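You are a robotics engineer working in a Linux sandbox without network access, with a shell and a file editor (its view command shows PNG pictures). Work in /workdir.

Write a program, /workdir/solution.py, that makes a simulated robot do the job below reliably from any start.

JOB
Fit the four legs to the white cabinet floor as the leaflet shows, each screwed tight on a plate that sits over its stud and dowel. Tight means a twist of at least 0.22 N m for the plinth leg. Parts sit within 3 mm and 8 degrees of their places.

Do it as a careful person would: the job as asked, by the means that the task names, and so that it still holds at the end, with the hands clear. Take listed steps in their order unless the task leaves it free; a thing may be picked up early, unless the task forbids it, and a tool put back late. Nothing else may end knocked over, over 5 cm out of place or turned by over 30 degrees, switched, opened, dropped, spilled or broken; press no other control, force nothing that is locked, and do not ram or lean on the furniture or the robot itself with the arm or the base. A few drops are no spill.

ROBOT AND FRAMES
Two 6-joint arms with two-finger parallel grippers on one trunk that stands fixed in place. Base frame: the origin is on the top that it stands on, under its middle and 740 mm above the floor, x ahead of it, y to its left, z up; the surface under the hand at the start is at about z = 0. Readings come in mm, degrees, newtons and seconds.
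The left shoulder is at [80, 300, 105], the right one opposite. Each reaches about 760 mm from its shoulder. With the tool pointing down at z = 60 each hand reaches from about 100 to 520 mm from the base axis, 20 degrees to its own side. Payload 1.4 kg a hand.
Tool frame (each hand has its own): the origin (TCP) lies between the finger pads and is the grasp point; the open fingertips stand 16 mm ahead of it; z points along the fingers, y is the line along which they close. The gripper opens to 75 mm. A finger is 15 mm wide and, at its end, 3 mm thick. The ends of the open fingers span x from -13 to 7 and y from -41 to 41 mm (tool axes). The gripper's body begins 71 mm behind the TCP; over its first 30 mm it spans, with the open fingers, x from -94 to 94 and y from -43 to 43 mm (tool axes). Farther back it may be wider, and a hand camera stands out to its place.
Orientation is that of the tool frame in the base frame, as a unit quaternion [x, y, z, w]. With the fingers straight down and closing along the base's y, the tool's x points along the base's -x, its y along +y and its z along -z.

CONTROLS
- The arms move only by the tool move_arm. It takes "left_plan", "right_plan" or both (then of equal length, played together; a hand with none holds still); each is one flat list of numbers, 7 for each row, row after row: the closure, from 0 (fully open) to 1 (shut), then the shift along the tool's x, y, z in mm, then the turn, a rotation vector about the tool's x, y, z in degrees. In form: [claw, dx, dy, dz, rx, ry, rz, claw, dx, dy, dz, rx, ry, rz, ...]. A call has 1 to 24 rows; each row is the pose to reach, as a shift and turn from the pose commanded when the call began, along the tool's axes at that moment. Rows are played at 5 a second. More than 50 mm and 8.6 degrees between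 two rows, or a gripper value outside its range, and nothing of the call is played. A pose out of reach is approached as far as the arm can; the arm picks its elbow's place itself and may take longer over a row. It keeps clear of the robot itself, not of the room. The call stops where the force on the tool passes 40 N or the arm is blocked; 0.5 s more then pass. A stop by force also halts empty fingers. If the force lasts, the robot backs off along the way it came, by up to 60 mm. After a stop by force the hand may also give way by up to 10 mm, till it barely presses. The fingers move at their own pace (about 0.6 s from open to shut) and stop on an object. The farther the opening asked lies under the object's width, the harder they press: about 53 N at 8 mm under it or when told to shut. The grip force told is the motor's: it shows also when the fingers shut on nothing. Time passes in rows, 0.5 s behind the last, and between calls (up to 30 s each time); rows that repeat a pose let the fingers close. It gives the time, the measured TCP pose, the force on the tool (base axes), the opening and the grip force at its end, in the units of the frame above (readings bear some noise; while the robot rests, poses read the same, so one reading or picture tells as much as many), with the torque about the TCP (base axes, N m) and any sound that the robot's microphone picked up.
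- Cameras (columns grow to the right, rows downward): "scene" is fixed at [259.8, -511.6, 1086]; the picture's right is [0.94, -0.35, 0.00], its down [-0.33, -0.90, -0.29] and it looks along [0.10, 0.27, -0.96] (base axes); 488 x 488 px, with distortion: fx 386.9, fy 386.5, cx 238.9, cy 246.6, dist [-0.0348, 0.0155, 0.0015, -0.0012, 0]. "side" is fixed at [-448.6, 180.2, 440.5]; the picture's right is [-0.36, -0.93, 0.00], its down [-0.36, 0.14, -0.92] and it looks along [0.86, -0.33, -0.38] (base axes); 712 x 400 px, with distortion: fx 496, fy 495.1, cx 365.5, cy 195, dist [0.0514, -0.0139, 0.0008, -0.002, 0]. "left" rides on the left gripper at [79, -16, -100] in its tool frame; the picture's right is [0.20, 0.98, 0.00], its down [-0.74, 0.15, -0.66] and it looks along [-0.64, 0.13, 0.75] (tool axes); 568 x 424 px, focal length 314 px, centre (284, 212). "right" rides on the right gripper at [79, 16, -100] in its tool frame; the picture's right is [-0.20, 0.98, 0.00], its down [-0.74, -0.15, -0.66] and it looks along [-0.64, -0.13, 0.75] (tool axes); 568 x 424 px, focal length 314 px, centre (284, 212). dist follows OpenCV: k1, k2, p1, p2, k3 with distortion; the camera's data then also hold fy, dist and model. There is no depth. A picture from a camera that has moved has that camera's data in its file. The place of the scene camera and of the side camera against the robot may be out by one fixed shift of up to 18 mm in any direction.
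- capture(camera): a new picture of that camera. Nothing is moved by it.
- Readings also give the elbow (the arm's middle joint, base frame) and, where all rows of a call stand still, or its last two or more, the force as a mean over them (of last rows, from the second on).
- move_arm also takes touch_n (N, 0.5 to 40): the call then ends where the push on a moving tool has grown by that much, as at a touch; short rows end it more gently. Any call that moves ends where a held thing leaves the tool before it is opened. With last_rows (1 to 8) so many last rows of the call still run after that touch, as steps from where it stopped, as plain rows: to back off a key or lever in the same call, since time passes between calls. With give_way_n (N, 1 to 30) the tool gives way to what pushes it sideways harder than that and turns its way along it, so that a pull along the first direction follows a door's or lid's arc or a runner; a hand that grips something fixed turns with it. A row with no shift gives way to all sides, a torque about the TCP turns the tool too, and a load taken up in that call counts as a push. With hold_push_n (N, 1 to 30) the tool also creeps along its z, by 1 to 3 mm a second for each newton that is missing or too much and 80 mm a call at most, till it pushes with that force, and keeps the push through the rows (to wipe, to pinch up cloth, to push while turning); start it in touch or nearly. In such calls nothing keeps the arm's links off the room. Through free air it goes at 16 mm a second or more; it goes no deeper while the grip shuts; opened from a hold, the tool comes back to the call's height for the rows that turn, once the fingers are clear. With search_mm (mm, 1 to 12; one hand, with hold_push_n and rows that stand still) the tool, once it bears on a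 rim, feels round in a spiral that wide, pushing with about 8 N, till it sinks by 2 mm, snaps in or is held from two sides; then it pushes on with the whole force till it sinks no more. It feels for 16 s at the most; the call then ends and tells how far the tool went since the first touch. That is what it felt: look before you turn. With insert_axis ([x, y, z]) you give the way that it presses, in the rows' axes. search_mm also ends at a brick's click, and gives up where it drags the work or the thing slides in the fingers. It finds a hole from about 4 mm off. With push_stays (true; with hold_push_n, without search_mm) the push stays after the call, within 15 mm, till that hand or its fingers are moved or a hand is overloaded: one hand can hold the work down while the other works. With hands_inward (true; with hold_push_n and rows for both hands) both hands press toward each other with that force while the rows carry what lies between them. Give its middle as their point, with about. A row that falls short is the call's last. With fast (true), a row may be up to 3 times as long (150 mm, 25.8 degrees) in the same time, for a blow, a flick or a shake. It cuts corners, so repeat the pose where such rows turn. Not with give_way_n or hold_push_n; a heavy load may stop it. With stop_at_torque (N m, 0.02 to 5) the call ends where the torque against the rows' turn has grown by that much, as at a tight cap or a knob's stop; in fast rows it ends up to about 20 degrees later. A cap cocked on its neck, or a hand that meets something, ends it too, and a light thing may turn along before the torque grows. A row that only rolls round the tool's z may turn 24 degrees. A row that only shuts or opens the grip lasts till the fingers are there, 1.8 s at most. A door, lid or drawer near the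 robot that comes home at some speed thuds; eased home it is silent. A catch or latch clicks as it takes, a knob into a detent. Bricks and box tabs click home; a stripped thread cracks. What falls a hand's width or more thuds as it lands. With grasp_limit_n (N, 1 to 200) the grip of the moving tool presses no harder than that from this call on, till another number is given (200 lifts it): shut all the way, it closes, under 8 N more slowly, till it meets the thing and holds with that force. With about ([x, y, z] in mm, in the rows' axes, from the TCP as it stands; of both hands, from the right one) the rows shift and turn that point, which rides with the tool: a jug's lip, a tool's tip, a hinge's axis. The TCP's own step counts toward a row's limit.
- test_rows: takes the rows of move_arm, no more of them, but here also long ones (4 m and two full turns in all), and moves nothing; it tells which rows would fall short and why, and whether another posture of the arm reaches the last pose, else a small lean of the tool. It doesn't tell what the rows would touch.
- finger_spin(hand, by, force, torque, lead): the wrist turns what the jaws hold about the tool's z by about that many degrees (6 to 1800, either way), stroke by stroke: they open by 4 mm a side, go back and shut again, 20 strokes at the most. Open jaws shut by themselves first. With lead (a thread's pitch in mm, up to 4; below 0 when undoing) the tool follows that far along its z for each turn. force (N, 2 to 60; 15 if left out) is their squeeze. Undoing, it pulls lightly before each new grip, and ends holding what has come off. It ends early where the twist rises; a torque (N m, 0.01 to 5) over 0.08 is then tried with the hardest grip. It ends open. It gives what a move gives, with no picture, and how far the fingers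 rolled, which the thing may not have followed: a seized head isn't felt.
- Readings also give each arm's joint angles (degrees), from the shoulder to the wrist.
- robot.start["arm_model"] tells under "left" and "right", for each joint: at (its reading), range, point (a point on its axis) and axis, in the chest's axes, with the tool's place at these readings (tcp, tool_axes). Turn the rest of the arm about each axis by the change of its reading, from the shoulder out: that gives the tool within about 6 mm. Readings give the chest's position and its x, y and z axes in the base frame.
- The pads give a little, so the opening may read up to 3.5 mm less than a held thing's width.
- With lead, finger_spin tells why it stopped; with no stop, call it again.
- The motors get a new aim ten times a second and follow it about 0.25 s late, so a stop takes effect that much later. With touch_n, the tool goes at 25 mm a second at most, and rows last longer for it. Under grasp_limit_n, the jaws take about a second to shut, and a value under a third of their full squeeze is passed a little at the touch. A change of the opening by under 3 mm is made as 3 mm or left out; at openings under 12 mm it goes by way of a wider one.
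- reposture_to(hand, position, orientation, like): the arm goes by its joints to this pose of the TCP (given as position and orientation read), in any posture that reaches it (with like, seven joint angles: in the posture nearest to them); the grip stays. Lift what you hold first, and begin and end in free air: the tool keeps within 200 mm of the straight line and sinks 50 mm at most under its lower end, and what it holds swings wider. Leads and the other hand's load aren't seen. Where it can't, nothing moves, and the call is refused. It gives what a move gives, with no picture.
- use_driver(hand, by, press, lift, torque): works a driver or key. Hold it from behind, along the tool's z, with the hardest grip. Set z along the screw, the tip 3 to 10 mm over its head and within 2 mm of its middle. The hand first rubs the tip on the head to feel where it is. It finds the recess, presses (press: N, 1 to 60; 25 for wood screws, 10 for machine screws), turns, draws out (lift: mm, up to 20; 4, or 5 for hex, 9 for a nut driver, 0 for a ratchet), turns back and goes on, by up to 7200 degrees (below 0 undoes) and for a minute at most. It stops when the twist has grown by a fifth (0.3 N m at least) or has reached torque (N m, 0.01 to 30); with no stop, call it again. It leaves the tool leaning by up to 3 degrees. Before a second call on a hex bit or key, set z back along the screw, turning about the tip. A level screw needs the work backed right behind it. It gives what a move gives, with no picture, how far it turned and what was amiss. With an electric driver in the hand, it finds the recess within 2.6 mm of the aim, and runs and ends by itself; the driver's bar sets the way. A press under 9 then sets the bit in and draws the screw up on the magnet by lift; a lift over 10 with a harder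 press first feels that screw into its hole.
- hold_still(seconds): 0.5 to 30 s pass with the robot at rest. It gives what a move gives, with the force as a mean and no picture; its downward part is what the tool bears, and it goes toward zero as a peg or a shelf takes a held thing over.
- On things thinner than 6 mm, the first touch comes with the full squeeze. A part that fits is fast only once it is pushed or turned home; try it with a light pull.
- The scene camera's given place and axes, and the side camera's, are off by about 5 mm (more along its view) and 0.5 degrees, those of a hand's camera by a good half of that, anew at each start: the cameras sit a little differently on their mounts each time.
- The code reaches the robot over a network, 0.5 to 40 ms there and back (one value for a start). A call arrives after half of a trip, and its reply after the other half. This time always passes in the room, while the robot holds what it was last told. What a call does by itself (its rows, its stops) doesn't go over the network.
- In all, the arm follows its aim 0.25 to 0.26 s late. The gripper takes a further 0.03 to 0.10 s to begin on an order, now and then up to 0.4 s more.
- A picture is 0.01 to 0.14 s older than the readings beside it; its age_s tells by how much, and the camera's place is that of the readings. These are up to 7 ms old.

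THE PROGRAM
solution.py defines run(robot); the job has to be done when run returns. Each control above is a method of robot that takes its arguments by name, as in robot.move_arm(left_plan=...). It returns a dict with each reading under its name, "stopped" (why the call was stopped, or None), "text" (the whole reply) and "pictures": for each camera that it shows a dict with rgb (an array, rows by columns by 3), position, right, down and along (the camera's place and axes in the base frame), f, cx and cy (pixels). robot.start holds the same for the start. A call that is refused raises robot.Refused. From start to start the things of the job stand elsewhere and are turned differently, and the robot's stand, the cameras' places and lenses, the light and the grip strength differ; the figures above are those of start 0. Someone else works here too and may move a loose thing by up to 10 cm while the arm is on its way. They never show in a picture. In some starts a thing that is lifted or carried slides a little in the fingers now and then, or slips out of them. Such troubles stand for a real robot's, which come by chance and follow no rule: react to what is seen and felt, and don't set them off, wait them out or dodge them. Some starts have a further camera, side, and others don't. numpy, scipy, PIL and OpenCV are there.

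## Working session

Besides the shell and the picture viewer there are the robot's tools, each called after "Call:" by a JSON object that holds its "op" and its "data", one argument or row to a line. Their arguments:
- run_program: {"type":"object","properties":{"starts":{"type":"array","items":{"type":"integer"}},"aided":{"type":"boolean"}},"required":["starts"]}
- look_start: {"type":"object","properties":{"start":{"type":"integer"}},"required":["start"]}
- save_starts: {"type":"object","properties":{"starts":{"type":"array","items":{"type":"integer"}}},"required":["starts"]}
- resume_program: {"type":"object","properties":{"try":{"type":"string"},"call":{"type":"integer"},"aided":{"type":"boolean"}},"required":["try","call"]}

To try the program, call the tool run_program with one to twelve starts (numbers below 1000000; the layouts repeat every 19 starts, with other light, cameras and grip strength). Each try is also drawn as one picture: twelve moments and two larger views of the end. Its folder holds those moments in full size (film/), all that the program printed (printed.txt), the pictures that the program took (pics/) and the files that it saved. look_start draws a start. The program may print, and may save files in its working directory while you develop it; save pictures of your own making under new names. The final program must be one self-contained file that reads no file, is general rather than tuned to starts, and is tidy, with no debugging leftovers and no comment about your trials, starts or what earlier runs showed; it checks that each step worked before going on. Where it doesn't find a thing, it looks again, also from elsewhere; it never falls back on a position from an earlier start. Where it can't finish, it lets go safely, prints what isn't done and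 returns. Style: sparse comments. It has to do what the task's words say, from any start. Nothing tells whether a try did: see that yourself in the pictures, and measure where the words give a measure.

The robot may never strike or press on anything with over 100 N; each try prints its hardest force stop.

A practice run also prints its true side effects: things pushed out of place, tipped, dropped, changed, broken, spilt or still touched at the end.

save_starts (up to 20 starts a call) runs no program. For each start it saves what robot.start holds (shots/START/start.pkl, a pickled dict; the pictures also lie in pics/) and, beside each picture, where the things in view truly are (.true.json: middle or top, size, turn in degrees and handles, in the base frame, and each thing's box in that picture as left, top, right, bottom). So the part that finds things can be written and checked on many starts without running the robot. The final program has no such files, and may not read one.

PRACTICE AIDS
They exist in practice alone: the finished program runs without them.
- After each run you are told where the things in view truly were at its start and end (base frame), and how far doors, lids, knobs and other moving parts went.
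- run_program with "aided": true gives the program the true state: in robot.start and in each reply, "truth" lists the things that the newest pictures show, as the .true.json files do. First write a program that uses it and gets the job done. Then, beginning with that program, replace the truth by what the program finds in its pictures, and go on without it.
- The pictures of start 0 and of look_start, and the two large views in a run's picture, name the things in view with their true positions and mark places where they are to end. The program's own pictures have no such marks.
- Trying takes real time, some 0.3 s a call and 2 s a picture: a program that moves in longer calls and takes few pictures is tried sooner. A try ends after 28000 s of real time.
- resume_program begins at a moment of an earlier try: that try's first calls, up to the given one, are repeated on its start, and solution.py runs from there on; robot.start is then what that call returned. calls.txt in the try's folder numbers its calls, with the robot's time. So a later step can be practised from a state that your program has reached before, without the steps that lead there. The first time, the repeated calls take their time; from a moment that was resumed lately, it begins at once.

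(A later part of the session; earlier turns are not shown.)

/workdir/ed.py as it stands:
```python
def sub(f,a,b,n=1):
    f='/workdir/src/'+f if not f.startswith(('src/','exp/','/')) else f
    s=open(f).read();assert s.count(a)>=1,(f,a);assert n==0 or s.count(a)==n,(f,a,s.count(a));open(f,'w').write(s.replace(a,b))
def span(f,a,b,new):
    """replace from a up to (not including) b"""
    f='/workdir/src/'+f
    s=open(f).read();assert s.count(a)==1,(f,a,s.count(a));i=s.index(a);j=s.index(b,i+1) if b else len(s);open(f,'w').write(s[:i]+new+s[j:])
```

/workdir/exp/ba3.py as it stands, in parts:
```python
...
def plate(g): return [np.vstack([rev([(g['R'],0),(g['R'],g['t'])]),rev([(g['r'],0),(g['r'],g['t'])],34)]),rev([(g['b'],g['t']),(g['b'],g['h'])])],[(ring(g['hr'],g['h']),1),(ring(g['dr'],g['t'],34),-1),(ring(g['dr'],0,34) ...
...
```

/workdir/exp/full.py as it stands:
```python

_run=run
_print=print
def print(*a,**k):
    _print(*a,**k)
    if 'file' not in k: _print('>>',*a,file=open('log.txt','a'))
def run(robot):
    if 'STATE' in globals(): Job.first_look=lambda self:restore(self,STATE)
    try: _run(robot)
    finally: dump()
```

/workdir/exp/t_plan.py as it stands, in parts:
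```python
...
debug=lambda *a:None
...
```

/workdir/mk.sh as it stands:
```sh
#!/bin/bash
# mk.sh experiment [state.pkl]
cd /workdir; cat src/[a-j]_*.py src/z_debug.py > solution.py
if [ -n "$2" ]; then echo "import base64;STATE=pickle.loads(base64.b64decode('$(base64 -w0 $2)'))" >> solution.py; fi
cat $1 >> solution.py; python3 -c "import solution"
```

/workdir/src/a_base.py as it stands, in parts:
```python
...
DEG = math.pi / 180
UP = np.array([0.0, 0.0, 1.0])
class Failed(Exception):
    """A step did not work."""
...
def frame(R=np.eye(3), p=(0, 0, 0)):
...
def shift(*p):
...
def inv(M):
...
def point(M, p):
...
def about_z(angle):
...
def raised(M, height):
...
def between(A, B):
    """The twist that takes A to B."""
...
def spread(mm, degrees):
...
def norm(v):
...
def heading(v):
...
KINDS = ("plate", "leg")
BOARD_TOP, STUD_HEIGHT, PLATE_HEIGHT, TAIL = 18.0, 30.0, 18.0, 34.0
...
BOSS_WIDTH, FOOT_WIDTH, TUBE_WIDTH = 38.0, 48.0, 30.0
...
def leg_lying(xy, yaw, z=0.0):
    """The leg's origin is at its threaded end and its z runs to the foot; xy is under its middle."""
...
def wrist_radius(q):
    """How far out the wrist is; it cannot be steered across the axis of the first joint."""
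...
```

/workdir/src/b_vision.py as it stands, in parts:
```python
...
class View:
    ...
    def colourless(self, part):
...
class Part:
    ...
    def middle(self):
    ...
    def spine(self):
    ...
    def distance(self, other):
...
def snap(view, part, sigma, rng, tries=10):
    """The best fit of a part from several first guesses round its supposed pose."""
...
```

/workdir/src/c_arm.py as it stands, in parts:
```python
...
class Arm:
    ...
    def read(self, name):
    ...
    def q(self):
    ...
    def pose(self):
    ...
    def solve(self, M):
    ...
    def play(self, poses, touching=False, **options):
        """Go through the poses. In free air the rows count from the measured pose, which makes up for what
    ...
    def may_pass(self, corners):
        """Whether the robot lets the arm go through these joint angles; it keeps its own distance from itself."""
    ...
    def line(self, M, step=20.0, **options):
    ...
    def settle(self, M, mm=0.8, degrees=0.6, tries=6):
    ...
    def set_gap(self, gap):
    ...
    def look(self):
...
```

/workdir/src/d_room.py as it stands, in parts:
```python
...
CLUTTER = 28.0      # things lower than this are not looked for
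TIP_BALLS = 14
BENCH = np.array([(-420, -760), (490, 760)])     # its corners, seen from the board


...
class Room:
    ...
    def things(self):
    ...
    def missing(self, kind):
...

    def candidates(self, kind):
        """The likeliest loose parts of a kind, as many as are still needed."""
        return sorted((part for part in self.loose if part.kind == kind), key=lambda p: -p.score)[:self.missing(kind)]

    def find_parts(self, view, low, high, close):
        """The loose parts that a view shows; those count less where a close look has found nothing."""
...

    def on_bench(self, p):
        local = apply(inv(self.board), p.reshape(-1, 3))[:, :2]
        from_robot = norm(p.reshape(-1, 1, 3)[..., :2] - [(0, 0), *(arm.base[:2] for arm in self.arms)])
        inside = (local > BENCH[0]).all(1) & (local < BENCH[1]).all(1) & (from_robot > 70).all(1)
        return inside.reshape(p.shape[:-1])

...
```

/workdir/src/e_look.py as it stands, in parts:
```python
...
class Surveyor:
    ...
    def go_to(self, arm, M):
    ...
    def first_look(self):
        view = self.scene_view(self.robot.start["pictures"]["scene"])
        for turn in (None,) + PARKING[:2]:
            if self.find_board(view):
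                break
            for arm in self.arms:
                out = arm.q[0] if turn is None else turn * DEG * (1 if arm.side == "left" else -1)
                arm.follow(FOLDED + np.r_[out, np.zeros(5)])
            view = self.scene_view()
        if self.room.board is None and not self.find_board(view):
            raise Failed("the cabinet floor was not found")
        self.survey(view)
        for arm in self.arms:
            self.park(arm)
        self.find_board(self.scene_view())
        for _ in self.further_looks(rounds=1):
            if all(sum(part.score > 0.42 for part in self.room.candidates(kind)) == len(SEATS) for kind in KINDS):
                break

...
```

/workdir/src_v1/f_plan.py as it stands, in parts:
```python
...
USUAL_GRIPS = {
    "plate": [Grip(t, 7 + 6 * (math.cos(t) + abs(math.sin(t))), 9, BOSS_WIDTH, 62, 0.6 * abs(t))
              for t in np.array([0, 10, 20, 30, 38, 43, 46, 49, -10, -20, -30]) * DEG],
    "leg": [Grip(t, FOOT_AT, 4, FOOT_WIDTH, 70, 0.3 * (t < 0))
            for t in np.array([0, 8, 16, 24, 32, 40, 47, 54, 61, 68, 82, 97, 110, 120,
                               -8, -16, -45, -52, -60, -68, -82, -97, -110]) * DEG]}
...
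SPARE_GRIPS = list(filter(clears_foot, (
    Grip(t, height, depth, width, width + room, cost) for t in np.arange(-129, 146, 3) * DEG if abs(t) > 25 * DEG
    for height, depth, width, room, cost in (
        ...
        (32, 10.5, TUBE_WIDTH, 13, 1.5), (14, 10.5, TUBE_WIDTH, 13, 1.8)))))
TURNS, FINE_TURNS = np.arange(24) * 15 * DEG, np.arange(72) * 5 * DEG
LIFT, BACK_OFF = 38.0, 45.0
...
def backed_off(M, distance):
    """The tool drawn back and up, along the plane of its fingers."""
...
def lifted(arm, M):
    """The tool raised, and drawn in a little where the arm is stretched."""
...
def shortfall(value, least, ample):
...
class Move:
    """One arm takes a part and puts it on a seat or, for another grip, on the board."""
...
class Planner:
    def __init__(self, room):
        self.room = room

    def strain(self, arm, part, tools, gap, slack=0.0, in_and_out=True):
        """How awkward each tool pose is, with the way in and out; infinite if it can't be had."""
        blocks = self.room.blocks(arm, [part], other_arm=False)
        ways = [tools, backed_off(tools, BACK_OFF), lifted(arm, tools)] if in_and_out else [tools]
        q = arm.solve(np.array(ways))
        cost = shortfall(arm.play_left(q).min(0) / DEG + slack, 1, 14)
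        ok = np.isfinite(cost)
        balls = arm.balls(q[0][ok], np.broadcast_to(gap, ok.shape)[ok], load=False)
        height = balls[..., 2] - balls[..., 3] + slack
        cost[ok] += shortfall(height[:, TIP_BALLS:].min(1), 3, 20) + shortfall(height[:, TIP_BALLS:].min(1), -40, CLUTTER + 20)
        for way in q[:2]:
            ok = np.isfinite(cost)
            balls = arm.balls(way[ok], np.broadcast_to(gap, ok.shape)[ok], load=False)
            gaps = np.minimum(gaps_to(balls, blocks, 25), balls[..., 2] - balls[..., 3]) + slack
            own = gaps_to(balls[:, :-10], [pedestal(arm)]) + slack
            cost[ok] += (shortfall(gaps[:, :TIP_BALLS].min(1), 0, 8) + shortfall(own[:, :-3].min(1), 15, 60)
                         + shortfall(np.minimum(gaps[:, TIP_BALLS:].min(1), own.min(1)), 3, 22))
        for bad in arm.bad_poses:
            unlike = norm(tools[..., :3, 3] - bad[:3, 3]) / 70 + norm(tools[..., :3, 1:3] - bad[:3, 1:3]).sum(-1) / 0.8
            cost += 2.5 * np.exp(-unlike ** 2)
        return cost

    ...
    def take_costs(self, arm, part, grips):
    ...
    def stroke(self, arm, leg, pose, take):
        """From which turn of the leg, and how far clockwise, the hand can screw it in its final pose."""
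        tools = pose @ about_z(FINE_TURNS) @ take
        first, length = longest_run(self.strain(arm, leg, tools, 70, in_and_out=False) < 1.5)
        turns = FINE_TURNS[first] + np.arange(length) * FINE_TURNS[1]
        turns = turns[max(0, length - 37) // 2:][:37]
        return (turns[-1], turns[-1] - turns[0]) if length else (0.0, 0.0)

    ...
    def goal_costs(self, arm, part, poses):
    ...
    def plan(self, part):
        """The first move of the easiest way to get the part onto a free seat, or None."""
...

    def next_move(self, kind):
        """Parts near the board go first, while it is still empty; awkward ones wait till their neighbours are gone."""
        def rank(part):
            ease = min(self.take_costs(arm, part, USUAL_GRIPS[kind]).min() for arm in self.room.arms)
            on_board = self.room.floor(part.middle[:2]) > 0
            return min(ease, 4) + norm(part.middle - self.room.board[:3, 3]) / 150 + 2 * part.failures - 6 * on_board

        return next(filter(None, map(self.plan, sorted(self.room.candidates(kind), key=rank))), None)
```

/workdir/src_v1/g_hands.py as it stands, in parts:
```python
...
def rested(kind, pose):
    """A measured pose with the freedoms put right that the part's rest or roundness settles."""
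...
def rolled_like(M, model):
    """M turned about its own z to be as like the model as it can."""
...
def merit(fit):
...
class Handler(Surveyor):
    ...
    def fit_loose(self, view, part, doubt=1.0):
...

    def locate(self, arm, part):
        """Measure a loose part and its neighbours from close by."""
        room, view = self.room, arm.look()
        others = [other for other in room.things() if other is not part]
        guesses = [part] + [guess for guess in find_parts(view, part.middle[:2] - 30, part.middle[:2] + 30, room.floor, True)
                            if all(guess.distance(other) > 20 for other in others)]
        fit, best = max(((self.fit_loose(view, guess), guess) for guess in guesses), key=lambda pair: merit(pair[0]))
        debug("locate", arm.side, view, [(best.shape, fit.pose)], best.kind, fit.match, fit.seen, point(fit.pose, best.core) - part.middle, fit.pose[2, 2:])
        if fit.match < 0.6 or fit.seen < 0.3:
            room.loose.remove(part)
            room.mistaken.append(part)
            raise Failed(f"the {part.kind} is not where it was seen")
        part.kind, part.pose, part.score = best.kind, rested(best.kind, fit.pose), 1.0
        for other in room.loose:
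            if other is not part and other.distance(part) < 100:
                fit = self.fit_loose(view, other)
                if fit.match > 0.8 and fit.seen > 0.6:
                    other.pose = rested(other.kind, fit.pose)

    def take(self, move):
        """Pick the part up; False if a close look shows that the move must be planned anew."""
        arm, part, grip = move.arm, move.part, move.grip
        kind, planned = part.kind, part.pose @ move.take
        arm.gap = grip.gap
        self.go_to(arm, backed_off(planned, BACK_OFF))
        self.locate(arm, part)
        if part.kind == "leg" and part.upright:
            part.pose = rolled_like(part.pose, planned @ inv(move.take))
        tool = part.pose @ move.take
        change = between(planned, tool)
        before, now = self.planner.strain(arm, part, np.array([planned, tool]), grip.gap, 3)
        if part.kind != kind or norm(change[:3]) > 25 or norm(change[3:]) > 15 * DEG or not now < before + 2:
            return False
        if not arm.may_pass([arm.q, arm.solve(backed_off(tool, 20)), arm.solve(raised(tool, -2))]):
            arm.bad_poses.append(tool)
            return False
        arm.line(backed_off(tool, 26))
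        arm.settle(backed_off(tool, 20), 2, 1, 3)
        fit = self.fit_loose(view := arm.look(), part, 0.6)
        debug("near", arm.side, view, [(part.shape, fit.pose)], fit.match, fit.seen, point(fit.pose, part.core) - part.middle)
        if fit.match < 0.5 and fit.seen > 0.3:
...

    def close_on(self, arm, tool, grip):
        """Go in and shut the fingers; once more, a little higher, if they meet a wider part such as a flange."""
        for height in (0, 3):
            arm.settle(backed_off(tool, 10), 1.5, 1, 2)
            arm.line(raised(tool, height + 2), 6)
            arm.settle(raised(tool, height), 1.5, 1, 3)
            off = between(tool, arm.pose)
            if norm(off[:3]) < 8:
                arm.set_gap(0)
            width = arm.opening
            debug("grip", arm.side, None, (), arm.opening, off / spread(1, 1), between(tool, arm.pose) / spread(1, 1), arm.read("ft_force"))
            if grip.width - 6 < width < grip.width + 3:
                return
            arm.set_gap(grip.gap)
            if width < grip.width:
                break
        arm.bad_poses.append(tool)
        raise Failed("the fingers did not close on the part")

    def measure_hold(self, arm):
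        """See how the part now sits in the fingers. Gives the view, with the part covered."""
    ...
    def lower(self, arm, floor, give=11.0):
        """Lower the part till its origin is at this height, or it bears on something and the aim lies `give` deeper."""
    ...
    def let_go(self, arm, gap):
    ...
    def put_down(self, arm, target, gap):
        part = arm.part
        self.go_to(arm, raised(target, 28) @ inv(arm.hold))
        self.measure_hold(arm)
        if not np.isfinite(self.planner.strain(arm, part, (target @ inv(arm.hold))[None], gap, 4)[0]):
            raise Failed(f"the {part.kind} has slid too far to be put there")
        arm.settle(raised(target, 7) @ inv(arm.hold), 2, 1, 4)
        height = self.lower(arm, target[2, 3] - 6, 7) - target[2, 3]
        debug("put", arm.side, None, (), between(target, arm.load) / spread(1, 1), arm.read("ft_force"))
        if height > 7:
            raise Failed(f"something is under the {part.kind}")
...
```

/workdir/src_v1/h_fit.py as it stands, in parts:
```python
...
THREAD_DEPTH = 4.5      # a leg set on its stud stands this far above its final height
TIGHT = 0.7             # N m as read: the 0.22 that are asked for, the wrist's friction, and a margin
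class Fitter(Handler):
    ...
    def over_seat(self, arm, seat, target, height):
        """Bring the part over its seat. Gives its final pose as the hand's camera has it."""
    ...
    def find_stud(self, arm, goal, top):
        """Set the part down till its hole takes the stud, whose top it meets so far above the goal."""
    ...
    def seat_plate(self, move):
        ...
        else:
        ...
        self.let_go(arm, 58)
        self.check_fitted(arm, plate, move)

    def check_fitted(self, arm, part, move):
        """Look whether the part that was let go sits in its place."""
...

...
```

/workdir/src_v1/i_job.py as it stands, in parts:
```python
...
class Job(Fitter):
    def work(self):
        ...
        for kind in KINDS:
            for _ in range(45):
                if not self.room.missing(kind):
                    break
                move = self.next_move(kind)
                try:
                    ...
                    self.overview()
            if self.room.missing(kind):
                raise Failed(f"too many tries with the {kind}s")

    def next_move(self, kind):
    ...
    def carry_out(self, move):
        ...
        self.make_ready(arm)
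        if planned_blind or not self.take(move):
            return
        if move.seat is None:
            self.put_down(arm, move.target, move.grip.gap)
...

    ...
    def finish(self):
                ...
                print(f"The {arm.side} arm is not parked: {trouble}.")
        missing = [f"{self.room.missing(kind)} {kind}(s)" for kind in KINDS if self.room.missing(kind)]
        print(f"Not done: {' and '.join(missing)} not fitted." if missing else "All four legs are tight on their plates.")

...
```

```bash
cd /workdir && python3 - <<'E'
from ed import *
# planner
sub('f_plan.py','np.arange(-129, 146, 3)','np.arange(-130, 147, 2)')
sub('f_plan.py','np.arange(72) * 5 * DEG','np.arange(120) * 3 * DEG')
sub('f_plan.py','turns = turns[max(0, length - 37) // 2:][:37]','turns = turns[max(0, length - 61) // 2:][:61]')
sub('f_plan.py','''        self.room = room

''','''        self.room = room
        self.leeway = 0.0       # by how much the usual distances may be undercut

''')
sub('f_plan.py','''        ok = np.isfinite(cost)
        balls = arm.balls(q[0][ok], np.broadcast_to(gap, ok.shape)[ok], load=False)
        height = balls[..., 2] - balls[..., 3] + slack
        cost[ok] += shortfall(height[:, TIP_BALLS:].min(1), 3, 20) + shortfall(height[:, TIP_BALLS:].min(1), -40, CLUTTER + 20)
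''','''        cost += shortfall(wrist_radius(q).min(0) + slack, 50, 90)
        ok, slack = np.isfinite(cost), slack + self.leeway
        balls = arm.balls(q[0][ok], np.broadcast_to(gap, ok.shape)[ok], load=False)[:, TIP_BALLS:]
        height = np.min(balls[..., 2] - balls[..., 3], 1) + slack
        cost[ok] += shortfall(height, 3, 20) + shortfall(height, -40, CLUTTER + 20)
''')
span('f_plan.py','    def next_move(self, kind):',None,'''    def tightening(self, seat, leg):
        """The easiest grip on a leg that is on its thread, or None."""
        moves = []
        for arm in self.room.arms:
            cost = self.goal_costs(arm, leg, [leg.pose])[0]
            g, turn = np.unravel_index(cost.argmin(), cost.shape)
            grip = USUAL_GRIPS["leg"][g]
            moves.append(Move(cost.min(), arm, leg, grip, grip.pose, leg.pose @ about_z(TURNS[turn]), seat))
        move = min(moves, key=lambda move: move.cost)
        return move if np.isfinite(move.cost) else None

    def next_move(self, kind):
        """Parts near the board go first, while it is still empty; awkward ones wait till their neighbours are gone."""
        def rank(part):
            ease = min(self.take_costs(arm, part, USUAL_GRIPS[kind]).min() for arm in self.room.arms)
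            on_board = self.room.floor(part.middle[:2]) > 0
            return (min(ease, 4) + norm(part.middle - self.room.board[:3, 3]) / 150 + 2 * part.failures - 6 * on_board
                    + 10 * (part.score < SURE))

        for self.leeway in (0.0, 3.0, 6.0):
            for seat, leg in self.room.slack_legs().items():
                if move := self.tightening(seat, leg):
                    return move
            for part in sorted(self.room.candidates(kind), key=rank):
                if move := self.plan(part):
                    return move
        return None
''')
sub('d_room.py','TIP_BALLS = 14\n','TIP_BALLS = 14\nSURE = 0.45         # what scores less in a picture is seldom a part\n')
sub('e_look.py','part.score > 0.42','part.score > SURE')
sub('d_room.py','''    def candidates(self, kind):''','''    def slack_legs(self):
        return {seat: leg for seat, leg in self.fitted["leg"].items() if not leg.tight}

    def candidates(self, kind):''')
sub('d_room.py','''    def on_bench(self, p):''','''    def settled(self, kind, pose):
        """How a part that was measured so lies in truth, unless it rests on something unknown."""
        part = Part(kind, pose)
        floor = self.floor(part.middle[:2])
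        if part.upright:
            rest = frame(pose[:3, :3], np.r_[pose[:2, 3], floor])
        else:
            rest = leg_lying(part.middle[:2], heading(pose[:3, 2]), floor)
        return rest if np.abs(Part(kind, rest).spine() - part.spine()).max() < 7 else pose

    def on_bench(self, p):''')
# handling
span('g_hands.py','    def locate(self, arm, part):','    def close_on','''    def locate(self, arm, part):
        """Measure a loose part and its neighbours from close by; gives the part as this hand sees it."""
        room, view = self.room, arm.look()
        others = [other for other in room.things() if other is not part]
        guesses = [part] + [guess for guess in room.find_parts(view, part.middle[:2] - 30, part.middle[:2] + 30, True)
                            if all(guess.distance(other) > 20 for other in others)]
        fit, best = max(((self.fit_loose(view, guess), guess) for guess in guesses), key=lambda pair: merit(pair[0]))
        debug("locate", arm.side, view, [(best.shape, fit.pose)], best.kind, fit.match, fit.seen, point(fit.pose, best.core) - part.middle, fit.pose[2, 2:])
        seen = Part(best.kind, rested(best.kind, fit.pose))
        if fit.match < 0.6 or fit.seen < 0.3 or not view.colourless(seen):
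            room.loose.remove(part)
            room.mistaken.append(part)
            raise Failed(f"the {part.kind} is not where it was seen")
        if seen.kind == "leg" and seen.upright:
            seen.pose = rolled_like(seen.pose, part.pose)
        part.kind, part.pose, part.score = seen.kind, room.settled(seen.kind, seen.pose), 1.0
        for other in room.loose:
            if other is not part and other.distance(part) < 100:
                fit = self.fit_loose(view, other)
                if fit.match > 0.8 and fit.seen > 0.6:
                    other.pose = room.settled(other.kind, rested(other.kind, fit.pose))
        return seen

    def take(self, move):
        """Pick the part up; False if a close look shows that the move must be planned anew."""
        arm, part, grip = move.arm, move.part, move.grip
        kind, planned = part.kind, part.pose @ move.take
        arm.gap = grip.gap
        self.go_to(arm, backed_off(planned, BACK_OFF))
        seen = self.locate(arm, part)
        change = between(planned, part.pose @ move.take)
        before, now = self.planner.strain(arm, part, np.array([planned, part.pose @ move.take]), grip.gap, 3)
        if part.kind != kind or norm(change[:3]) > 25 or norm(change[3:]) > 15 * DEG or not now < before + 2:
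            return False
        tool = seen.pose @ move.take
        if not arm.may_pass([arm.q, arm.solve(backed_off(tool, 20)), arm.solve(raised(tool, -2))]):
            arm.bad_poses.append(tool)
            return False
        arm.line(backed_off(tool, 26))
        arm.settle(backed_off(tool, 20), 2, 1, 3)
        fit = self.fit_loose(view := arm.look(), seen, 0.6)
        debug("near", arm.side, view, [(part.shape, fit.pose)], fit.match, fit.seen, point(fit.pose, part.core) - seen.middle)
        if fit.match < 0.5 and fit.seen > 0.3:
            raise Failed(f"the {kind} has moved")
        if fit.match > 0.75 and fit.seen > 0.45:
            seen.pose = rolled_like(rested(kind, fit.pose), seen.pose) if kind == "leg" else rested(kind, fit.pose)
        self.close_on(arm, seen.pose @ move.take, grip)
        self.room.loose.remove(part)
        arm.part, arm.width, arm.hold = part, grip.width, inv(arm.pose) @ seen.pose
        arm.hold[1, 3] -= point(arm.hold, grip.height * UP)[1]
        arm.line(lifted(arm, arm.pose), 10, touching=True)
        self.measure_hold(arm)
        return True

''')
sub('g_hands.py','''        arm.settle(raised(target, 7) @ inv(arm.hold), 2, 1, 4)
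        height = self.lower(arm, target[2, 3] - 6, 7) - target[2, 3]''','''        arm.settle(raised(target, 6) @ inv(arm.hold), 2, 1, 4)
        height = self.lower(arm, target[2, 3] - 2.5, 5) - target[2, 3]''')
sub('g_hands.py','''            room.mistaken.append(part)
''','''            room.mistaken.append(part)
            arm.bad_poses.append(backed_off(arm.pose, -BACK_OFF))
''')
# fitting
span('h_fit.py','    def check_fitted',None,'''    def seen_at(self, arm, part):
        """Where the hand's camera has a part that should sit on a seat, or None if it does not."""
        view = arm.look()
        fit = snap(view, part, spread(3, (1, 1, 3)), self.rng)
        off = between(part.pose, rolled_like(fit.pose, part.pose) if part.kind == "leg" else fit.pose)
        debug("check", arm.side, view, [(part.shape, fit.pose)], fit.match, fit.seen, off / spread(1, 1))
        highest = 5 if part.kind == "plate" or part.tight else 5 + THREAD_DEPTH
        if fit.match < 0.5 or norm(off[:2]) > 7 or off[2] > highest or norm(off[3:]) > 6 * DEG:
            return None
        return shift(*off[:2], 0) @ part.pose

    def seat_leg(self, move):
        arm, leg = move.arm, move.part
        top = STUD_HEIGHT - PLATE_HEIGHT
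        goal = self.over_seat(arm, move.seat, move.target, top + 6)
        self.find_stud(arm, goal, top)
        height = self.lower(arm, goal[2, 3], 7) - goal[2, 3]
        debug("thread", arm.side, None, (), between(goal, arm.load) / spread(1, 1), point(inv(arm.load), goal[:3, 3]) @ arm.hold[:3, :3].T)
        if height > THREAD_DEPTH + 3:
            raise Failed("the leg did not go down to its thread")
        arm.part, leg.pose, leg.failures = None, move.target, 0
        self.room.fitted["leg"][move.seat] = leg
        self.screw(move, frame(goal[:3, :3], np.r_[(goal + arm.load)[:2, 3] / 2, goal[2, 3]]), inv(arm.hold))

    def retighten(self, move):
        """Take hold again of a leg that was left on its thread, and go on screwing it."""
        arm, leg = move.arm, move.part
        arm.gap, leg.pose = move.grip.gap, move.target
        self.go_to(arm, backed_off(leg.pose @ move.take, BACK_OFF))
        if (axis := self.seen_at(arm, leg)) is None:
            del self.room.fitted["leg"][move.seat]
            raise Failed("the leg is no longer on its stud")
        self.close_on(arm, raised(axis, 2) @ move.take, move.grip)
        self.screw(move, axis, move.take)

    def screw(self, move, axis, tool):
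        """Turn the leg clockwise stroke by stroke, till it is tight and stays so under a fresh grip."""
        arm, leg = move.arm, move.part
        start, span = self.planner.stroke(arm, leg, axis, move.take)
        if span < 40 * DEG:
            raise Failed("the hand has no room to turn the leg")
        first = (start + 45 * DEG) % (2 * math.pi) - 45 * DEG
        angle, end, total, was_tight = 0.0, first - span, 0.0, False
        debug("stroke", arm.side, None, (), start / DEG, span / DEG, first / DEG)
        while True:
            reached, tight = self.turn_leg(arm, raised(axis, -1), tool, angle, end, was_tight)
            total += angle - reached
            if tight: debug("tight", arm.side, None, (), total / DEG, (angle - reached) / DEG, arm.read("torque"), arm.reply["t"])
            if tight and was_tight and angle - reached < 30 * DEG:
                break
            if total > 2000 * DEG:
                del self.room.fitted["leg"][move.seat]
                raise Failed("the leg turns without getting tight")
            tool, angle, was_tight = move.take, first, tight
            self.slacken(arm)
            arm.set_gap(70)
            arm.play(raised(axis, 2) @ about_z(steps_between(reached, first)) @ tool)
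            arm.settle(raised(axis, 2) @ about_z(first) @ tool, 2, 1.5, 3)
            arm.set_gap(0)
            if not FOOT_WIDTH - 6 < arm.opening < FOOT_WIDTH + 3:
                raise Failed("the fingers missed the leg's foot")
        self.slacken(arm)
        self.let_go(arm, 70)
        if self.seen_at(arm, Part("leg", axis, tight=True)) is None:
            raise Failed("the leg does not sit right")
        leg.tight = True

    def slacken(self, arm):
        arm.line(raised(arm.pose, 0.5))

    def turn_leg(self, arm, axis, tool, angle, end, gently):
        """One stroke. Gives the angle reached, and whether the leg resisted there as a tight one does."""
        def aimed():
            return angle + (heading((inv(axis) @ arm.aim @ inv(tool))[:3, 0]) - angle + 1.6 * math.pi) % (2 * math.pi) - 1.6 * math.pi

        while angle > end + 2 * DEG:
            if not gently and arm.play(axis @ about_z(steps_between(angle, end)) @ tool, touching=True, stop_at_torque=0.4):
                return end, False
            gently = False
            for _ in range(6):
                angle = aimed() - 2.5 * DEG
                if angle < end - 12 * DEG:
                    break
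                arm.play([axis @ about_z(angle) @ tool], touching=True)
                arm.reply = self.robot.hold_still(seconds=0.5)
                twist = arm.read("torque")[2] + np.cross(arm.pose[:3, 3] - axis[:3, 3], arm.read("ft_force"))[2] / 1000
                debug("twist", arm.side, None, (), twist, heading((inv(axis) @ arm.pose @ inv(tool))[:3, 0]) / DEG)
                if twist > TIGHT:
                    return angle, True
        return angle, False


def steps_between(start, end, step=7 * DEG):
    return np.linspace(start, end, math.ceil(abs(end - start) / step) + 2)[1:]
''')
sub('h_fit.py','''        self.check_fitted(arm, plate, move)
''','''        if self.seen_at(arm, plate) is None:
            self.room.loose.append(plate)
            raise Failed("the plate does not sit right")
        plate.pose = move.target
        self.room.fitted["plate"][move.seat] = plate
''')
sub('i_job.py','''            for _ in range(45):
                if not self.room.missing(kind):
                    break
''','''            for _ in range(60):
                if not self.room.missing(kind) and not self.room.slack_legs():
                    break
''')
sub('i_job.py','''            if self.room.missing(kind):
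                raise Failed(f"too many''','''            else:
                raise Failed(f"too many''')
sub('i_job.py','''        if planned_blind or not self.take(move):
            return
        if move.seat is None:''','''        if planned_blind:
            return
        if move.part in self.room.slack_legs().values():
            self.retighten(move)
        elif not self.take(move):
            return
        elif move.seat is None:''')
sub('i_job.py','''        missing = [f"{self.room.missing(kind)} {kind}(s)" for kind in KINDS if self.room.missing(kind)]
        print(f"Not done: {' and '.join(missing)} not fitted." if missing else "All four legs are tight on their plates.")''',
'''        undone = [f"{self.room.missing(kind)} {kind}(s) not fitted" for kind in KINDS if self.room.missing(kind)]
        undone += [f"the leg on seat {seat + 1} not tight" for seat in self.room.slack_legs()]
        print(f"Not done: {', '.join(undone)}." if undone else "All four legs are tight on their plates.")''')
E
sed -n '/def screw/,/def turn_leg/p' src/h_fit.py | head -5; ./mk.sh exp/full.py; cd exp; time python3 t_plan.py "[0,5,13,15,18]"
```

```text
    def screw(self, move, axis, tool):
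        """Turn the leg clockwise stroke by stroke, till it is tight and stays so under a fresh grip."""
        arm, leg = move.arm, move.part
        start, span = self.planner.stroke(arm, leg, axis, move.take)
        if span < 40 * DEG:
layout 0 8 [ 327.1  -176.89]
  plate  d=480 r c=3.3 t=10>S0; d=190 l c=3.5 t=20>S2; d=202 r c=4.2 t=-10>S3; d=642 r c=5.0 t=43>S1; 0.1sTraceback (most recent call last):
  File "/workdir/exp/t_plan.py", line 30, in <module>
    if m.seat is not None: room.fitted[kind][m.seat]=p;room.loose.remove(p)
                                                       ~~~~~~~~~~~~~~~~~^^^
ValueError: list.remove(x): x not in list

real	0m8.405s
user	0m8.611s
sys	0m0.616s
```

```bash
cd /workdir && python3 - <<'E'
from ed import *
sub('h_fit.py','self.slacken(arm)','self.ease(arm, 0)',2)
span('h_fit.py','    def slacken','    def turn_leg','')
span('h_fit.py','        def aimed():','        while angle > end','')
sub('h_fit.py','''                angle = aimed() - 2.5 * DEG
''','''                aimed = heading((inv(axis) @ arm.aim @ inv(tool))[:3, 0])
                angle -= (angle - aimed + 1) % (2 * math.pi) - 1 + 2.5 * DEG
''')
sub('exp/t_plan.py','room.fitted[kind][m.seat]=p;','room.fitted[kind][m.seat]=p;p.tight=True;')
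E
./mk.sh exp/full.py; cd exp; time python3 t_plan.py "[0,5,13,15,18]"
```

```text
layout 0 8 [ 327.1  -176.89]
  plate  d=480 r c=3.3 t=10>S0; d=190 l c=3.5 t=20>S2; d=202 r c=4.2 t=-10>S3; d=642 r c=5.0 t=43>S1; 0.1s
  leg 
    d=451 r c=7.6 t=61>up r c=4.6 t=8>S3;
    d=326 l c=10.7 t=120>lie r c=7.7 t=61>up r c=4.7 t=8>S2;
    d=376 r c=10.9 t=97>lie r c=7.9 t=61>up r c=4.9 t=8>S0;
    d=395 r c=8.1 t=61>up r c=5.1 t=16>S1; 1.5s
layout 5 8 [314.72  34.65]
  plate  d=358 r c=3.0 t=0>S3; d=402 l c=3.1 t=0>S0; d=183 r c=3.0 t=0>S1; d=369 r c=3.4 t=-10>S2; 0.1s
  leg 
    d=373 l c=8.2 t=-60>up r c=4.6 t=8>S3;
    d=335 r c=7.6 t=61>up l c=4.6 t=8>S2;
    d=251 r c=12.2 t=126 h38/6 yz=0.1>lie l c=7.9 t=61>up l c=4.9 t=16>S0;
    d=100 l c=13.5 t=-92 h38/6 yz=0.2>lie l c=7.9 t=54>up r c=4.9 t=16>S1; 1.5s
layout 13 8 [ 393.18 -275.68]
  plate  d=329 r c=3.2 t=0>S0; d=380 r c=3.0 t=0>S2; d=284 r c=3.2 t=0>S3; d=574 r c=6.8 t=38>S1; 0.1s
  leg 
    d=456 l c=7.6 t=61>up r c=4.6 t=8>S2;
    d=213 l c=7.9 t=61>up r c=4.9 t=16>S0;
    d=474 r c=12.1 t=98 h38/6 yz=0.0>lie r c=7.9 t=68>up r c=4.9 t=16>S3;
    d=647 r c=15.7 t=122 h32/10 yz=-0.1>lie r c=8.5 t=68>up r c=5.5 t=24>S1; 1.4s
layout 15 8 [ 410.64 -235.73]
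  plate  d=304 r c=3.3 t=0>S3; d=192 r c=3.0 t=0>S0; d=427 r c=3.2 t=0>S2; d=663 r c=7.9 t=49>S1; 0.3s
  leg 
    d=236 l c=7.7 t=61>up r c=4.6 t=8>S2;
    d=660 r c=8.6 t=-45>up r c=4.9 t=16>S0;
    d=730 r c=18.1 t=136 h50/10 yz=0.6>lie r c=8.0 t=68>up r c=4.9 t=16>S3;
    d=418 r c=9.3 t=-68>up r c=5.5 t=24>S1; 1.1s
layout 18 8 [ 400.05 -191.18]
  plate  d=437 r c=3.0 t=0>S2; d=458 r c=3.2 t=10>S0; d=504 r c=3.4 t=-10>S3; d=622 r c=7.5 t=38>up r c=3.4 t=-20>S1; 0.2s
  leg 
    d=137 r c=7.6 t=68>up r c=4.6 t=8>S2;
    d=486 r c=10.8 t=68>up r c=4.9 t=16>S3;
    d=356 l c=10.1 t=54>up r c=5.0 t=16>S0;
    d=724 r c=12.0 t=-34 h77/10 yz=-0.4>up r c=5.6 t=24>S1; 0.7s
real	1m21.769s
user	1m44.139s
sys	0m2.699s
```

Call:
{"op": "run_program", "data": {
  "starts": [9,13,15,0,5,6]
}}

```text
start 9: the program ran to its end; ended at 1485 s after 1142 calls; force stops 0; side effects: none; picture: runs/023_start9/film.png
truly, at the start (base frame, mm): leg plate middle [286.0, 444.0, 9.0], turned 125.0 degrees; leg plate middle [157.0, 206.0, 9.0], turned 47.0 degrees; leg plate middle [127.0, -110.0, 9.0], turned 24.0 degrees; leg plate middle [250.0, -234.0, 9.0], turned -176.0 degrees; plinth leg middle [260.0, 310.0, 20.0], turned -105.0 degrees; plinth leg middle [555.0, 265.0, 20.0], turned 149.0 degrees; plinth leg middle [332.0, -320.0, 20.0], turned -20.0 degrees; plinth leg middle [533.0, -248.0, 20.0], turned -135.0 degrees; leg stand middle [372.0, 338.0, 13.0], turned -97.0 degrees; leg stand middle [379.0, -372.0, 13.0], turned -68.0 degrees; leaflet middle [551.0, -6.0, 133.0], turned -100.0 degrees; brad box middle [670.0, -530.0, 18.0], turned -73.0 degrees; pine offcut middle [670.0, 610.0, 10.0], turned -121.0 degrees
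truly, at the end (base frame, mm): leg plate middle [377.0, 152.0, 27.0], turned 90.0 degrees; leg plate middle [232.0, 151.0, 27.0], turned 89.0 degrees; leg plate middle [233.0, -91.0, 27.0], turned -92.0 degrees; leg plate middle [377.0, -91.0, 27.0], turned -90.0 degrees; plinth leg middle [233.0, -82.0, 79.0], turned 159.0 degrees; plinth leg middle [377.0, 142.0, 79.0], turned 147.0 degrees; plinth leg middle [233.0, 142.0, 79.0], turned -104.0 degrees; plinth leg middle [377.0, -82.0, 79.0], turned 163.0 degrees
Trying again: the leg is not where it was seen.
Trying again: the leg slipped out of the right hand.
Trying again: the leg slipped out of the left hand.
All four legs are tight on their plates.

start 13: the program ran to its end; ended at 1194 s after 964 calls; force stops 0; side effects: none; picture: runs/023_start13/film.png
truly, at the start (base frame, mm): leg plate middle [219.0, -74.0, 9.0], turned -167.0 degrees; leg plate middle [319.0, -26.0, 9.0], turned -51.0 degrees; leg plate middle [348.0, -476.0, 9.0], turned -5.0 degrees; leg plate middle [634.0, -379.0, 9.0], turned 56.0 degrees; plinth leg middle [86.0, -156.0, 20.0], turned 139.0 degrees; plinth leg middle [72.0, 87.0, 20.0], turned -104.0 degrees; plinth leg middle [511.0, -448.0, 21.0], turned -51.0 degrees; plinth leg middle [701.0, -398.0, 20.0], turned -84.0 degrees; pine offcut middle [255.0, 410.0, 10.0], turned -76.0 degrees; leaflet middle [550.0, 17.0, 133.0], turned -48.0 degrees; leg stand middle [145.0, -4.0, 13.0], turned -45.0 degrees
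truly, at the end (base frame, mm): leg plate middle [441.0, -395.0, 27.0], turned -44.0 degrees; leg plate middle [372.0, -121.0, 27.0], turned 135.0 degrees; leg plate middle [270.0, -222.0, 27.0], turned 136.0 degrees; leg plate middle [544.0, -293.0, 27.0], turned -45.0 degrees; plinth leg middle [276.0, -230.0, 79.0], turned -120.0 degrees; plinth leg middle [378.0, -128.0, 79.0], turned -127.0 degrees; plinth leg middle [435.0, -388.0, 79.0], turned -58.0 degrees; plinth leg middle [537.0, -286.0, 79.0], turned 20.0 degrees; sanding block middle [-35.0, 700.0, 14.0], turned -28.0 degrees; pine offcut middle [255.0, 410.0, 10.0], turned -76.0 degrees
Trying again: the leg slipped out of the right hand.
Trying again: the leg slipped out of the right hand.
All four legs are tight on their plates.

start 15: the program ran to its end; ended at 1273 s after 980 calls; force stops 0; side effects: none; picture: runs/023_start15/film.png
truly, at the start (base frame, mm): leg plate middle [159.0, -140.0, 9.0], turned 174.0 degrees; leg plate middle [256.0, 70.0, 9.0], turned -85.0 degrees; leg plate middle [344.0, -430.0, 9.0], turned -38.0 degrees; leg plate middle [715.0, -301.0, 9.0], turned -141.0 degrees; plinth leg middle [349.0, 3.0, 20.0], turned 72.0 degrees; plinth leg middle [124.0, 75.0, 20.0], turned 39.0 degrees; plinth leg middle [627.0, -641.0, 20.0], turned -111.0 degrees; plinth leg middle [764.0, -494.0, 20.0], turned 53.0 degrees; pine offcut middle [255.0, 410.0, 10.0], turned -76.0 degrees; leaflet middle [570.0, -6.0, 133.0], turned -41.0 degrees; leg stand middle [146.0, -4.0, 13.0], turned -46.0 degrees
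truly, at the end (base frame, mm): leg plate middle [269.0, -224.0, 27.0], turned 135.0 degrees; leg plate middle [371.0, -121.0, 27.0], turned 135.0 degrees; leg plate middle [442.0, -395.0, 27.0], turned -44.0 degrees; leg plate middle [544.0, -293.0, 27.0], turned -45.0 degrees; plinth leg middle [276.0, -230.0, 79.0], turned -139.0 degrees; plinth leg middle [378.0, -128.0, 79.0], turned 126.0 degrees; plinth leg middle [435.0, -388.0, 79.0], turned -113.0 degrees; plinth leg middle [537.0, -286.0, 79.0], turned -145.0 degrees; sanding block middle [-35.0, 700.0, 14.0], turned -28.0 degrees; pine offcut middle [255.0, 410.0, 10.0], turned -76.0 degrees
Trying again: the fingers did not close on the part.
Trying again: the right arm does not reach.
All four legs are tight on their plates.

start 0: the program ran to its end; ended at 1085 s after 865 calls; force stops 0; side effects: none; picture: runs/023_start0/film.png
truly, at the start (base frame, mm): leg plate middle [206.0, 179.0, 9.0], turned 41.0 degrees; leg plate middle [-4.0, -117.0, 9.0], turned -120.0 degrees; leg plate middle [673.0, -525.0, 9.0], turned -35.0 degrees; leg plate middle [532.0, -332.0, 9.0], turned -137.0 degrees; plinth leg middle [97.0, 93.0, 20.0], turned 78.0 degrees; plinth leg middle [329.0, 122.0, 20.0], turned -103.0 degrees; plinth leg middle [486.0, -448.0, 20.0], turned -160.0 degrees; plinth leg middle [383.0, -494.0, 20.0], turned -122.0 degrees; pine offcut middle [184.0, 481.0, 10.0], turned -76.0 degrees; leg stand middle [150.0, -12.0, 13.0], turned -44.0 degrees; leaflet middle [626.0, -73.0, 133.0], turned -45.0 degrees; leg stand middle [590.0, -449.0, 13.0], turned -45.0 degrees
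truly, at the end (base frame, mm): leg plate middle [473.0, -223.0, 27.0], turned -45.0 degrees; leg plate middle [199.0, -153.0, 27.0], turned 135.0 degrees; leg plate middle [370.0, -325.0, 27.0], turned -45.0 degrees; leg plate middle [301.0, -50.0, 27.0], turned 135.0 degrees; plinth leg middle [466.0, -216.0, 79.0], turned -129.0 degrees; plinth leg middle [308.0, -57.0, 78.0], turned 8.0 degrees; plinth leg middle [364.0, -317.0, 79.0], turned -177.0 degrees; plinth leg middle [206.0, -159.0, 79.0], turned -134.0 degrees; sanding block middle [-106.0, 771.0, 14.0], turned -28.0 degrees; pine offcut middle [184.0, 481.0, 10.0], turned -76.0 degrees
All four legs are tight on their plates.

start 5: the program ran to its end; ended at 1329 s after 1002 calls; force stops 0; side effects: none; picture: runs/023_start5/film.png
truly, at the start (base frame, mm): leg plate middle [446.0, 205.0, 9.0], turned -139.0 degrees; leg plate middle [140.0, 39.0, 9.0], turned -114.0 degrees; leg plate middle [231.0, -248.0, 9.0], turned -103.0 degrees; leg plate middle [429.0, -238.0, 9.0], turned 70.0 degrees; plinth leg middle [431.0, 341.0, 20.0], turned 138.0 degrees; plinth leg middle [144.0, 355.0, 21.0], turned 80.0 degrees; plinth leg middle [359.0, -450.0, 20.0], turned -128.0 degrees; plinth leg middle [80.0, -50.0, 20.0], turned 5.0 degrees; leg stand middle [300.0, -335.0, 13.0], turned -90.0 degrees; leg stand middle [300.0, 395.0, 13.0], turned -90.0 degrees; leaflet middle [633.0, 127.0, 133.0], turned -83.0 degrees; brad box middle [670.0, -530.0, 18.0], turned -73.0 degrees; pine offcut middle [670.0, 610.0, 10.0], turned -121.0 degrees
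truly, at the end (base frame, mm): leg plate middle [377.0, 151.0, 27.0], turned 90.0 degrees; leg plate middle [232.0, -92.0, 27.0], turned -90.0 degrees; leg plate middle [377.0, -91.0, 27.0], turned -90.0 degrees; leg plate middle [233.0, 152.0, 27.0], turned 91.0 degrees; plinth leg middle [233.0, 142.0, 79.0], turned -173.0 degrees; plinth leg middle [377.0, -82.0, 79.0], turned -77.0 degrees; plinth leg middle [233.0, -82.0, 79.0], turned -140.0 degrees; plinth leg middle [377.0, 142.0, 79.0], turned 19.0 degrees; leg stand middle [300.0, 396.0, 13.0], turned -91.0 degrees; leg stand middle [300.0, -335.0, 13.0], turned -90.0 degrees
All four legs are tight on their plates.

start 6: the program ran to its end; ended at 1195 s after 934 calls; force stops 0; side effects: none; picture: runs/023_start6/film.png
truly, at the start (base frame, mm): leg plate middle [432.0, 426.0, 9.0], turned -47.0 degrees; leg plate middle [408.0, 248.0, 9.0], turned -111.0 degrees; leg plate middle [180.0, -153.0, 9.0], turned 121.0 degrees; leg plate middle [322.0, -179.0, 9.0], turned 140.0 degrees; plinth leg middle [181.0, 398.0, 27.0], turned -31.0 degrees; plinth leg middle [153.0, 496.0, 20.0], turned 158.0 degrees; plinth leg middle [112.0, -122.0, 21.0], turned 74.0 degrees; plinth leg middle [301.0, -288.0, 20.0], turned -37.0 degrees; leg stand middle [199.0, -282.0, 13.0], turned -89.0 degrees; leg stand middle [157.0, 431.0, 13.0], turned -67.0 degrees; brad box middle [620.0, -480.0, 18.0], turned -73.0 degrees; leaflet middle [574.0, -19.0, 133.0], turned -89.0 degrees; pine offcut middle [620.0, 660.0, 10.0], turned -121.0 degrees
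truly, at the end (base frame, mm): leg plate middle [326.0, -42.0, 27.0], turned -90.0 degrees; leg plate middle [328.0, 201.0, 27.0], turned 90.0 degrees; leg plate middle [183.0, 202.0, 27.0], turned 91.0 degrees; leg plate middle [184.0, -42.0, 27.0], turned -90.0 degrees; plinth leg middle [327.0, 192.0, 78.0], turned -174.0 degrees; plinth leg middle [183.0, 192.0, 79.0], turned 110.0 degrees; plinth leg middle [183.0, -32.0, 79.0], turned 43.0 degrees; plinth leg middle [327.0, -32.0, 79.0], turned -129.0 degrees; leg stand middle [157.0, 431.0, 13.0], turned -67.0 degrees; leg stand middle [199.0, -282.0, 13.0], turned -89.0 degrees
Trying again: the plate is not where it was seen.
Trying again: the leg slipped out of the right hand.
All four legs are tight on their plates.
```

```bash
cd /workdir; cp solution.py sol_v2.py; cp -r src src_v2; for s in 9 13 6 15; do echo == $s; grep -vE "^[0-9]+ (survey|board)|^ twist" runs/023_start$s/log.txt | grep -B7 ">> Trying" | cut -c1-210; done
```

```text
== 9
81 near left 0.76 1.00 [ 0.42 -0.92 -0.12]
 grip left 46.40 [-0.59  0.74 -0.87 -0.17  0.28 -0.18] [-0.5   0.94 -0.77 -0.17  0.28 -0.18] [ 0.7  0.  -0.1]
82 hold left 0.82 0.73 [-0.44 -0.07  0.42] [-0.02 -0.41  0.13] 46.40
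83 hold left 0.94 0.73 [-0.11  0.11  0.05] [ 0.03 -0.15 -0.26] 46.40
 put left [ 0.9  -0.42  0.52 -0.16 -0.45  0.19] [ 2.5 -1.3  3.1]
 MOVE left leg [304.  60.  38.] cost 7.8 tilt 54 h 77 seat None [303. -92.  18.] t 664.00
84 locate left leg 0.02 1.00 [-8.78 -5.17  0.84] [ 0.18 31.57]
>> Trying again: the leg is not where it was seen.
--
89 hold left 0.89 0.63 [ 0.25  0.14 -0.21] [ 0.11 -1.7  -0.3 ] 46.70
 put left [ 4.52 -1.51  2.53 -0.56 -1.2   0.19] [-0.8 -1.6  3.2]
 MOVE right leg [308. -93.  60.] cost 4.8 tilt 8 h 77 seat 3 [231. -84.  36.] t 724.90
90 locate right leg 0.91 1.00 [-4.09 -1.11 -0.67] [ 1.   17.33]
91 near right 0.89 1.00 [0.09 0.1  0.33]
 grip right 47.00 [-0.15  0.    0.11 -0.12  0.05 -0.3 ] [ 0.15 -0.11 -0.9  -0.02  0.09 -0.29] [0.9 1.2 0.6]
 STOP right stopped in row 4 (right hand): the held thing left the tool; the commanded pose is now the measured one 749.20 [-1.1 -1.  -0.2] [ 0.01 -0.01 -0.02]
>> Trying again: the leg slipped out of the right hand.
--
103 check right 0.83 1.00 [ 0.21 -0.81 -1.11  0.11 -0.07 -0.  ]
 MOVE left leg [553. 268.  11.] cost 13.2 tilt 94 h 77 seat None [282.  24.  33.] t 946.10
104 locate left leg 0.93 0.68 [-2.01  0.29  3.86] [ 0.08 11.72]
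105 near left 0.84 0.75 [ 0.94  2.61 -2.37]
 grip left 46.40 [ 0.74 -0.05 -0.12  0.11 -0.31 -0.03] [ 0.52  0.92 -0.99 -0.   -0.11 -0.04] [ 3.3 -0.7  1.7]
106 hold left 0.88 0.57 [ 2.1  -0.3  -2.29] [-0.06 -0.75 -0.79] 46.40
 STOP left stopped in row 4 (left hand): the held thing left the tool; the commanded pose is now the measured one 975.70 [-0.2 -0.1  0.3] [-0.01  0.   -0.05]
>> Trying again: the leg slipped out of the left hand.
== 13
 put right [ 7.62 -1.8   2.46 -0.37 -1.51  0.23] [-0.2  0.   2.4]
 MOVE right leg [ 375. -355.   60.] cost 5.0 tilt 16 h 77 seat 0 [ 365. -145.   36.] t 510.10
64 locate right leg 0.90 1.00 [-2.79  0.63 -0.34] [ 1.   17.66]
65 near right 0.86 1.00 [0.05 0.13 0.21]
 grip right 46.70 [ 0.01  0.63 -1.09  0.07  0.1   0.03] [-0.49  0.01 -1.93  0.07  0.33  0.03] [-1.9  0.2  0.1]
66 hold right 0.95 0.73 [-0.05  0.   -0.03] [ 0.13 -0.31 -0.04] 46.70
 STOP right stopped in row 6 (right hand): the held thing left the tool; the commanded pose is now the measured one 527.30 [-0.2 -1.8 -0.2] [ 0.01  0.01 -0.02]
>> Trying again: the leg slipped out of the right hand.
 MOVE right leg [ 383. -298.   60.] cost 5.0 tilt 16 h 77 seat 0 [ 365. -145.   36.] t 534.60
68 locate right leg 0.87 1.00 [-0.89 -0.92 -0.54] [ 1.   17.45]
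69 near right 0.84 1.00 [0.17 0.42 0.2 ]
 grip right 46.40 [-0.33  0.48  1.36 -0.01  0.1   0.07] [-0.33 -0.35  1.26  0.13  0.12 -0.13] [ 0.1 -0.3 -0.5]
 STOP right stopped in row 4 (right hand): the held thing left the tool; the commanded pose is now the measured one 549.60 [0.8 0.4 0.3] [ 0.02 -0.01  0.03]
>> Trying again: the leg slipped out of the right hand.
== 6
 stud left 4 [ 0. -1.] [-0.2  -2.61] -5.41 [1.5 0.4 2.2]
31 hold left 0.84 0.83 [-0.05 -0.02  0.06] [-0.06 -0.34 -0.07] 36.80
32 hold left 0.80 0.82 [-0.27 -0.15  0.11] [-1.24 -0.62 -0.32] 36.80
 dowel left 0.00 [-0.42 -2.32 -2.39 -1.34 -1.1   0.37] [ 0.1 -0.7 12.8] [ 1.97 -0.19 -2.71]
33 check left 0.89 1.00 [-0.29 -1.21 -2.25 -0.67  0.16  0.69]
 MOVE left plate [ 338. -194.    9.] cost 4.7 tilt 30 h 15 seat 1 [334. -41.  18.] t 207.20
34 locate left plate 0.00 1.00 [0. 0. 0.] [ 1.   -0.01]
>> Trying again: the plate is not where it was seen.
--
 dowel right 0.00 [ 0.06  0.69 -0.63  0.   -3.63 -0.21] [ 0.8  3.  10.1] [ 0.69  0.08 -0.63]
60 check right 0.92 1.00 [ 0.8  -0.17 -0.36  0.26  0.25 -0.14]
 MOVE right leg [ 120. -132.   20.] cost 8.4 tilt -68 h 77 seat None [262. -49.  18.] t 345.30
61 locate right leg 0.85 1.00 [-8.95  5.83  2.28] [ 0.14 16.82]
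62 near right 0.85 1.00 [ 0.12  0.68 -0.34]
 grip right 46.40 [-0.23 -0.   -0.17  0.03 -0.04 -0.26] [-0.13  0.19 -0.36  0.09  0.    0.01] [-0.5  0.5  1.3]
63 hold right 0.37 0.78 [10.97  7.75 16.24] [ -4.37  -3.65 -10.77] 0.00
>> Trying again: the leg slipped out of the right hand.
== 15
 calibrated left [-6.27 18.89  0.36  0.7  -0.37 -0.49 -1.38  0.46  1.31  0.06  0.18  0.18  3.37 -3.06 -3.49 -0.37 -0.04 -0.02] 1.27
 MOVE left plate [ 173. -119.    9.] cost 3.7 tilt 30 h 15 seat 0 [ 382. -106.   18.] t 103.50
16 locate left plate 1.00 1.00 [-0.99 -2.59  3.54] [1.   3.53]
17 near left 0.99 1.00 [1.42 0.14 0.32]
 grip left 0.00 [ 0.06  1.01 -1.59  0.13  0.07  0.01] [-0.74 -0.01 -0.2  -0.12  0.08  0.06] [ 0.3 -0.3  0.9]
>> Trying again: the fingers did not close on the part.
--
49 check right 0.90 1.00 [ 0.6  -0.55 -0.59  0.35 -0.25  1.12]
 MOVE right plate [ 727. -271.    9.] cost 5.2 tilt 46 h 15 seat 1 [ 541. -264.   18.] t 311.80
50 locate right plate 0.98 1.00 [ 1.1  -1.66  1.12] [1.   1.12]
51 near right 0.88 1.00 [ 0.78 -2.35  0.81]
 grip right 49.30 [ 0.35 -0.21 -0.04  0.08 -0.15 -0.12] [-1.22 -0.52  0.36 -0.02  0.02  0.21] [-2.1  1.1 -0.6]
 grip right 38.10 [-1.49 -1.51 -0.63 -0.3   0.34 -0.16] [ 0.3  -1.1   2.7  -0.02 -0.13 -0.16] [8.7 0.3 1.7]
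52 hold right 0.90 0.86 [ 0.39 -0.67 -1.22] [15.81 -1.35 14.52] 38.10
>> Trying again: the right arm does not reach.
```

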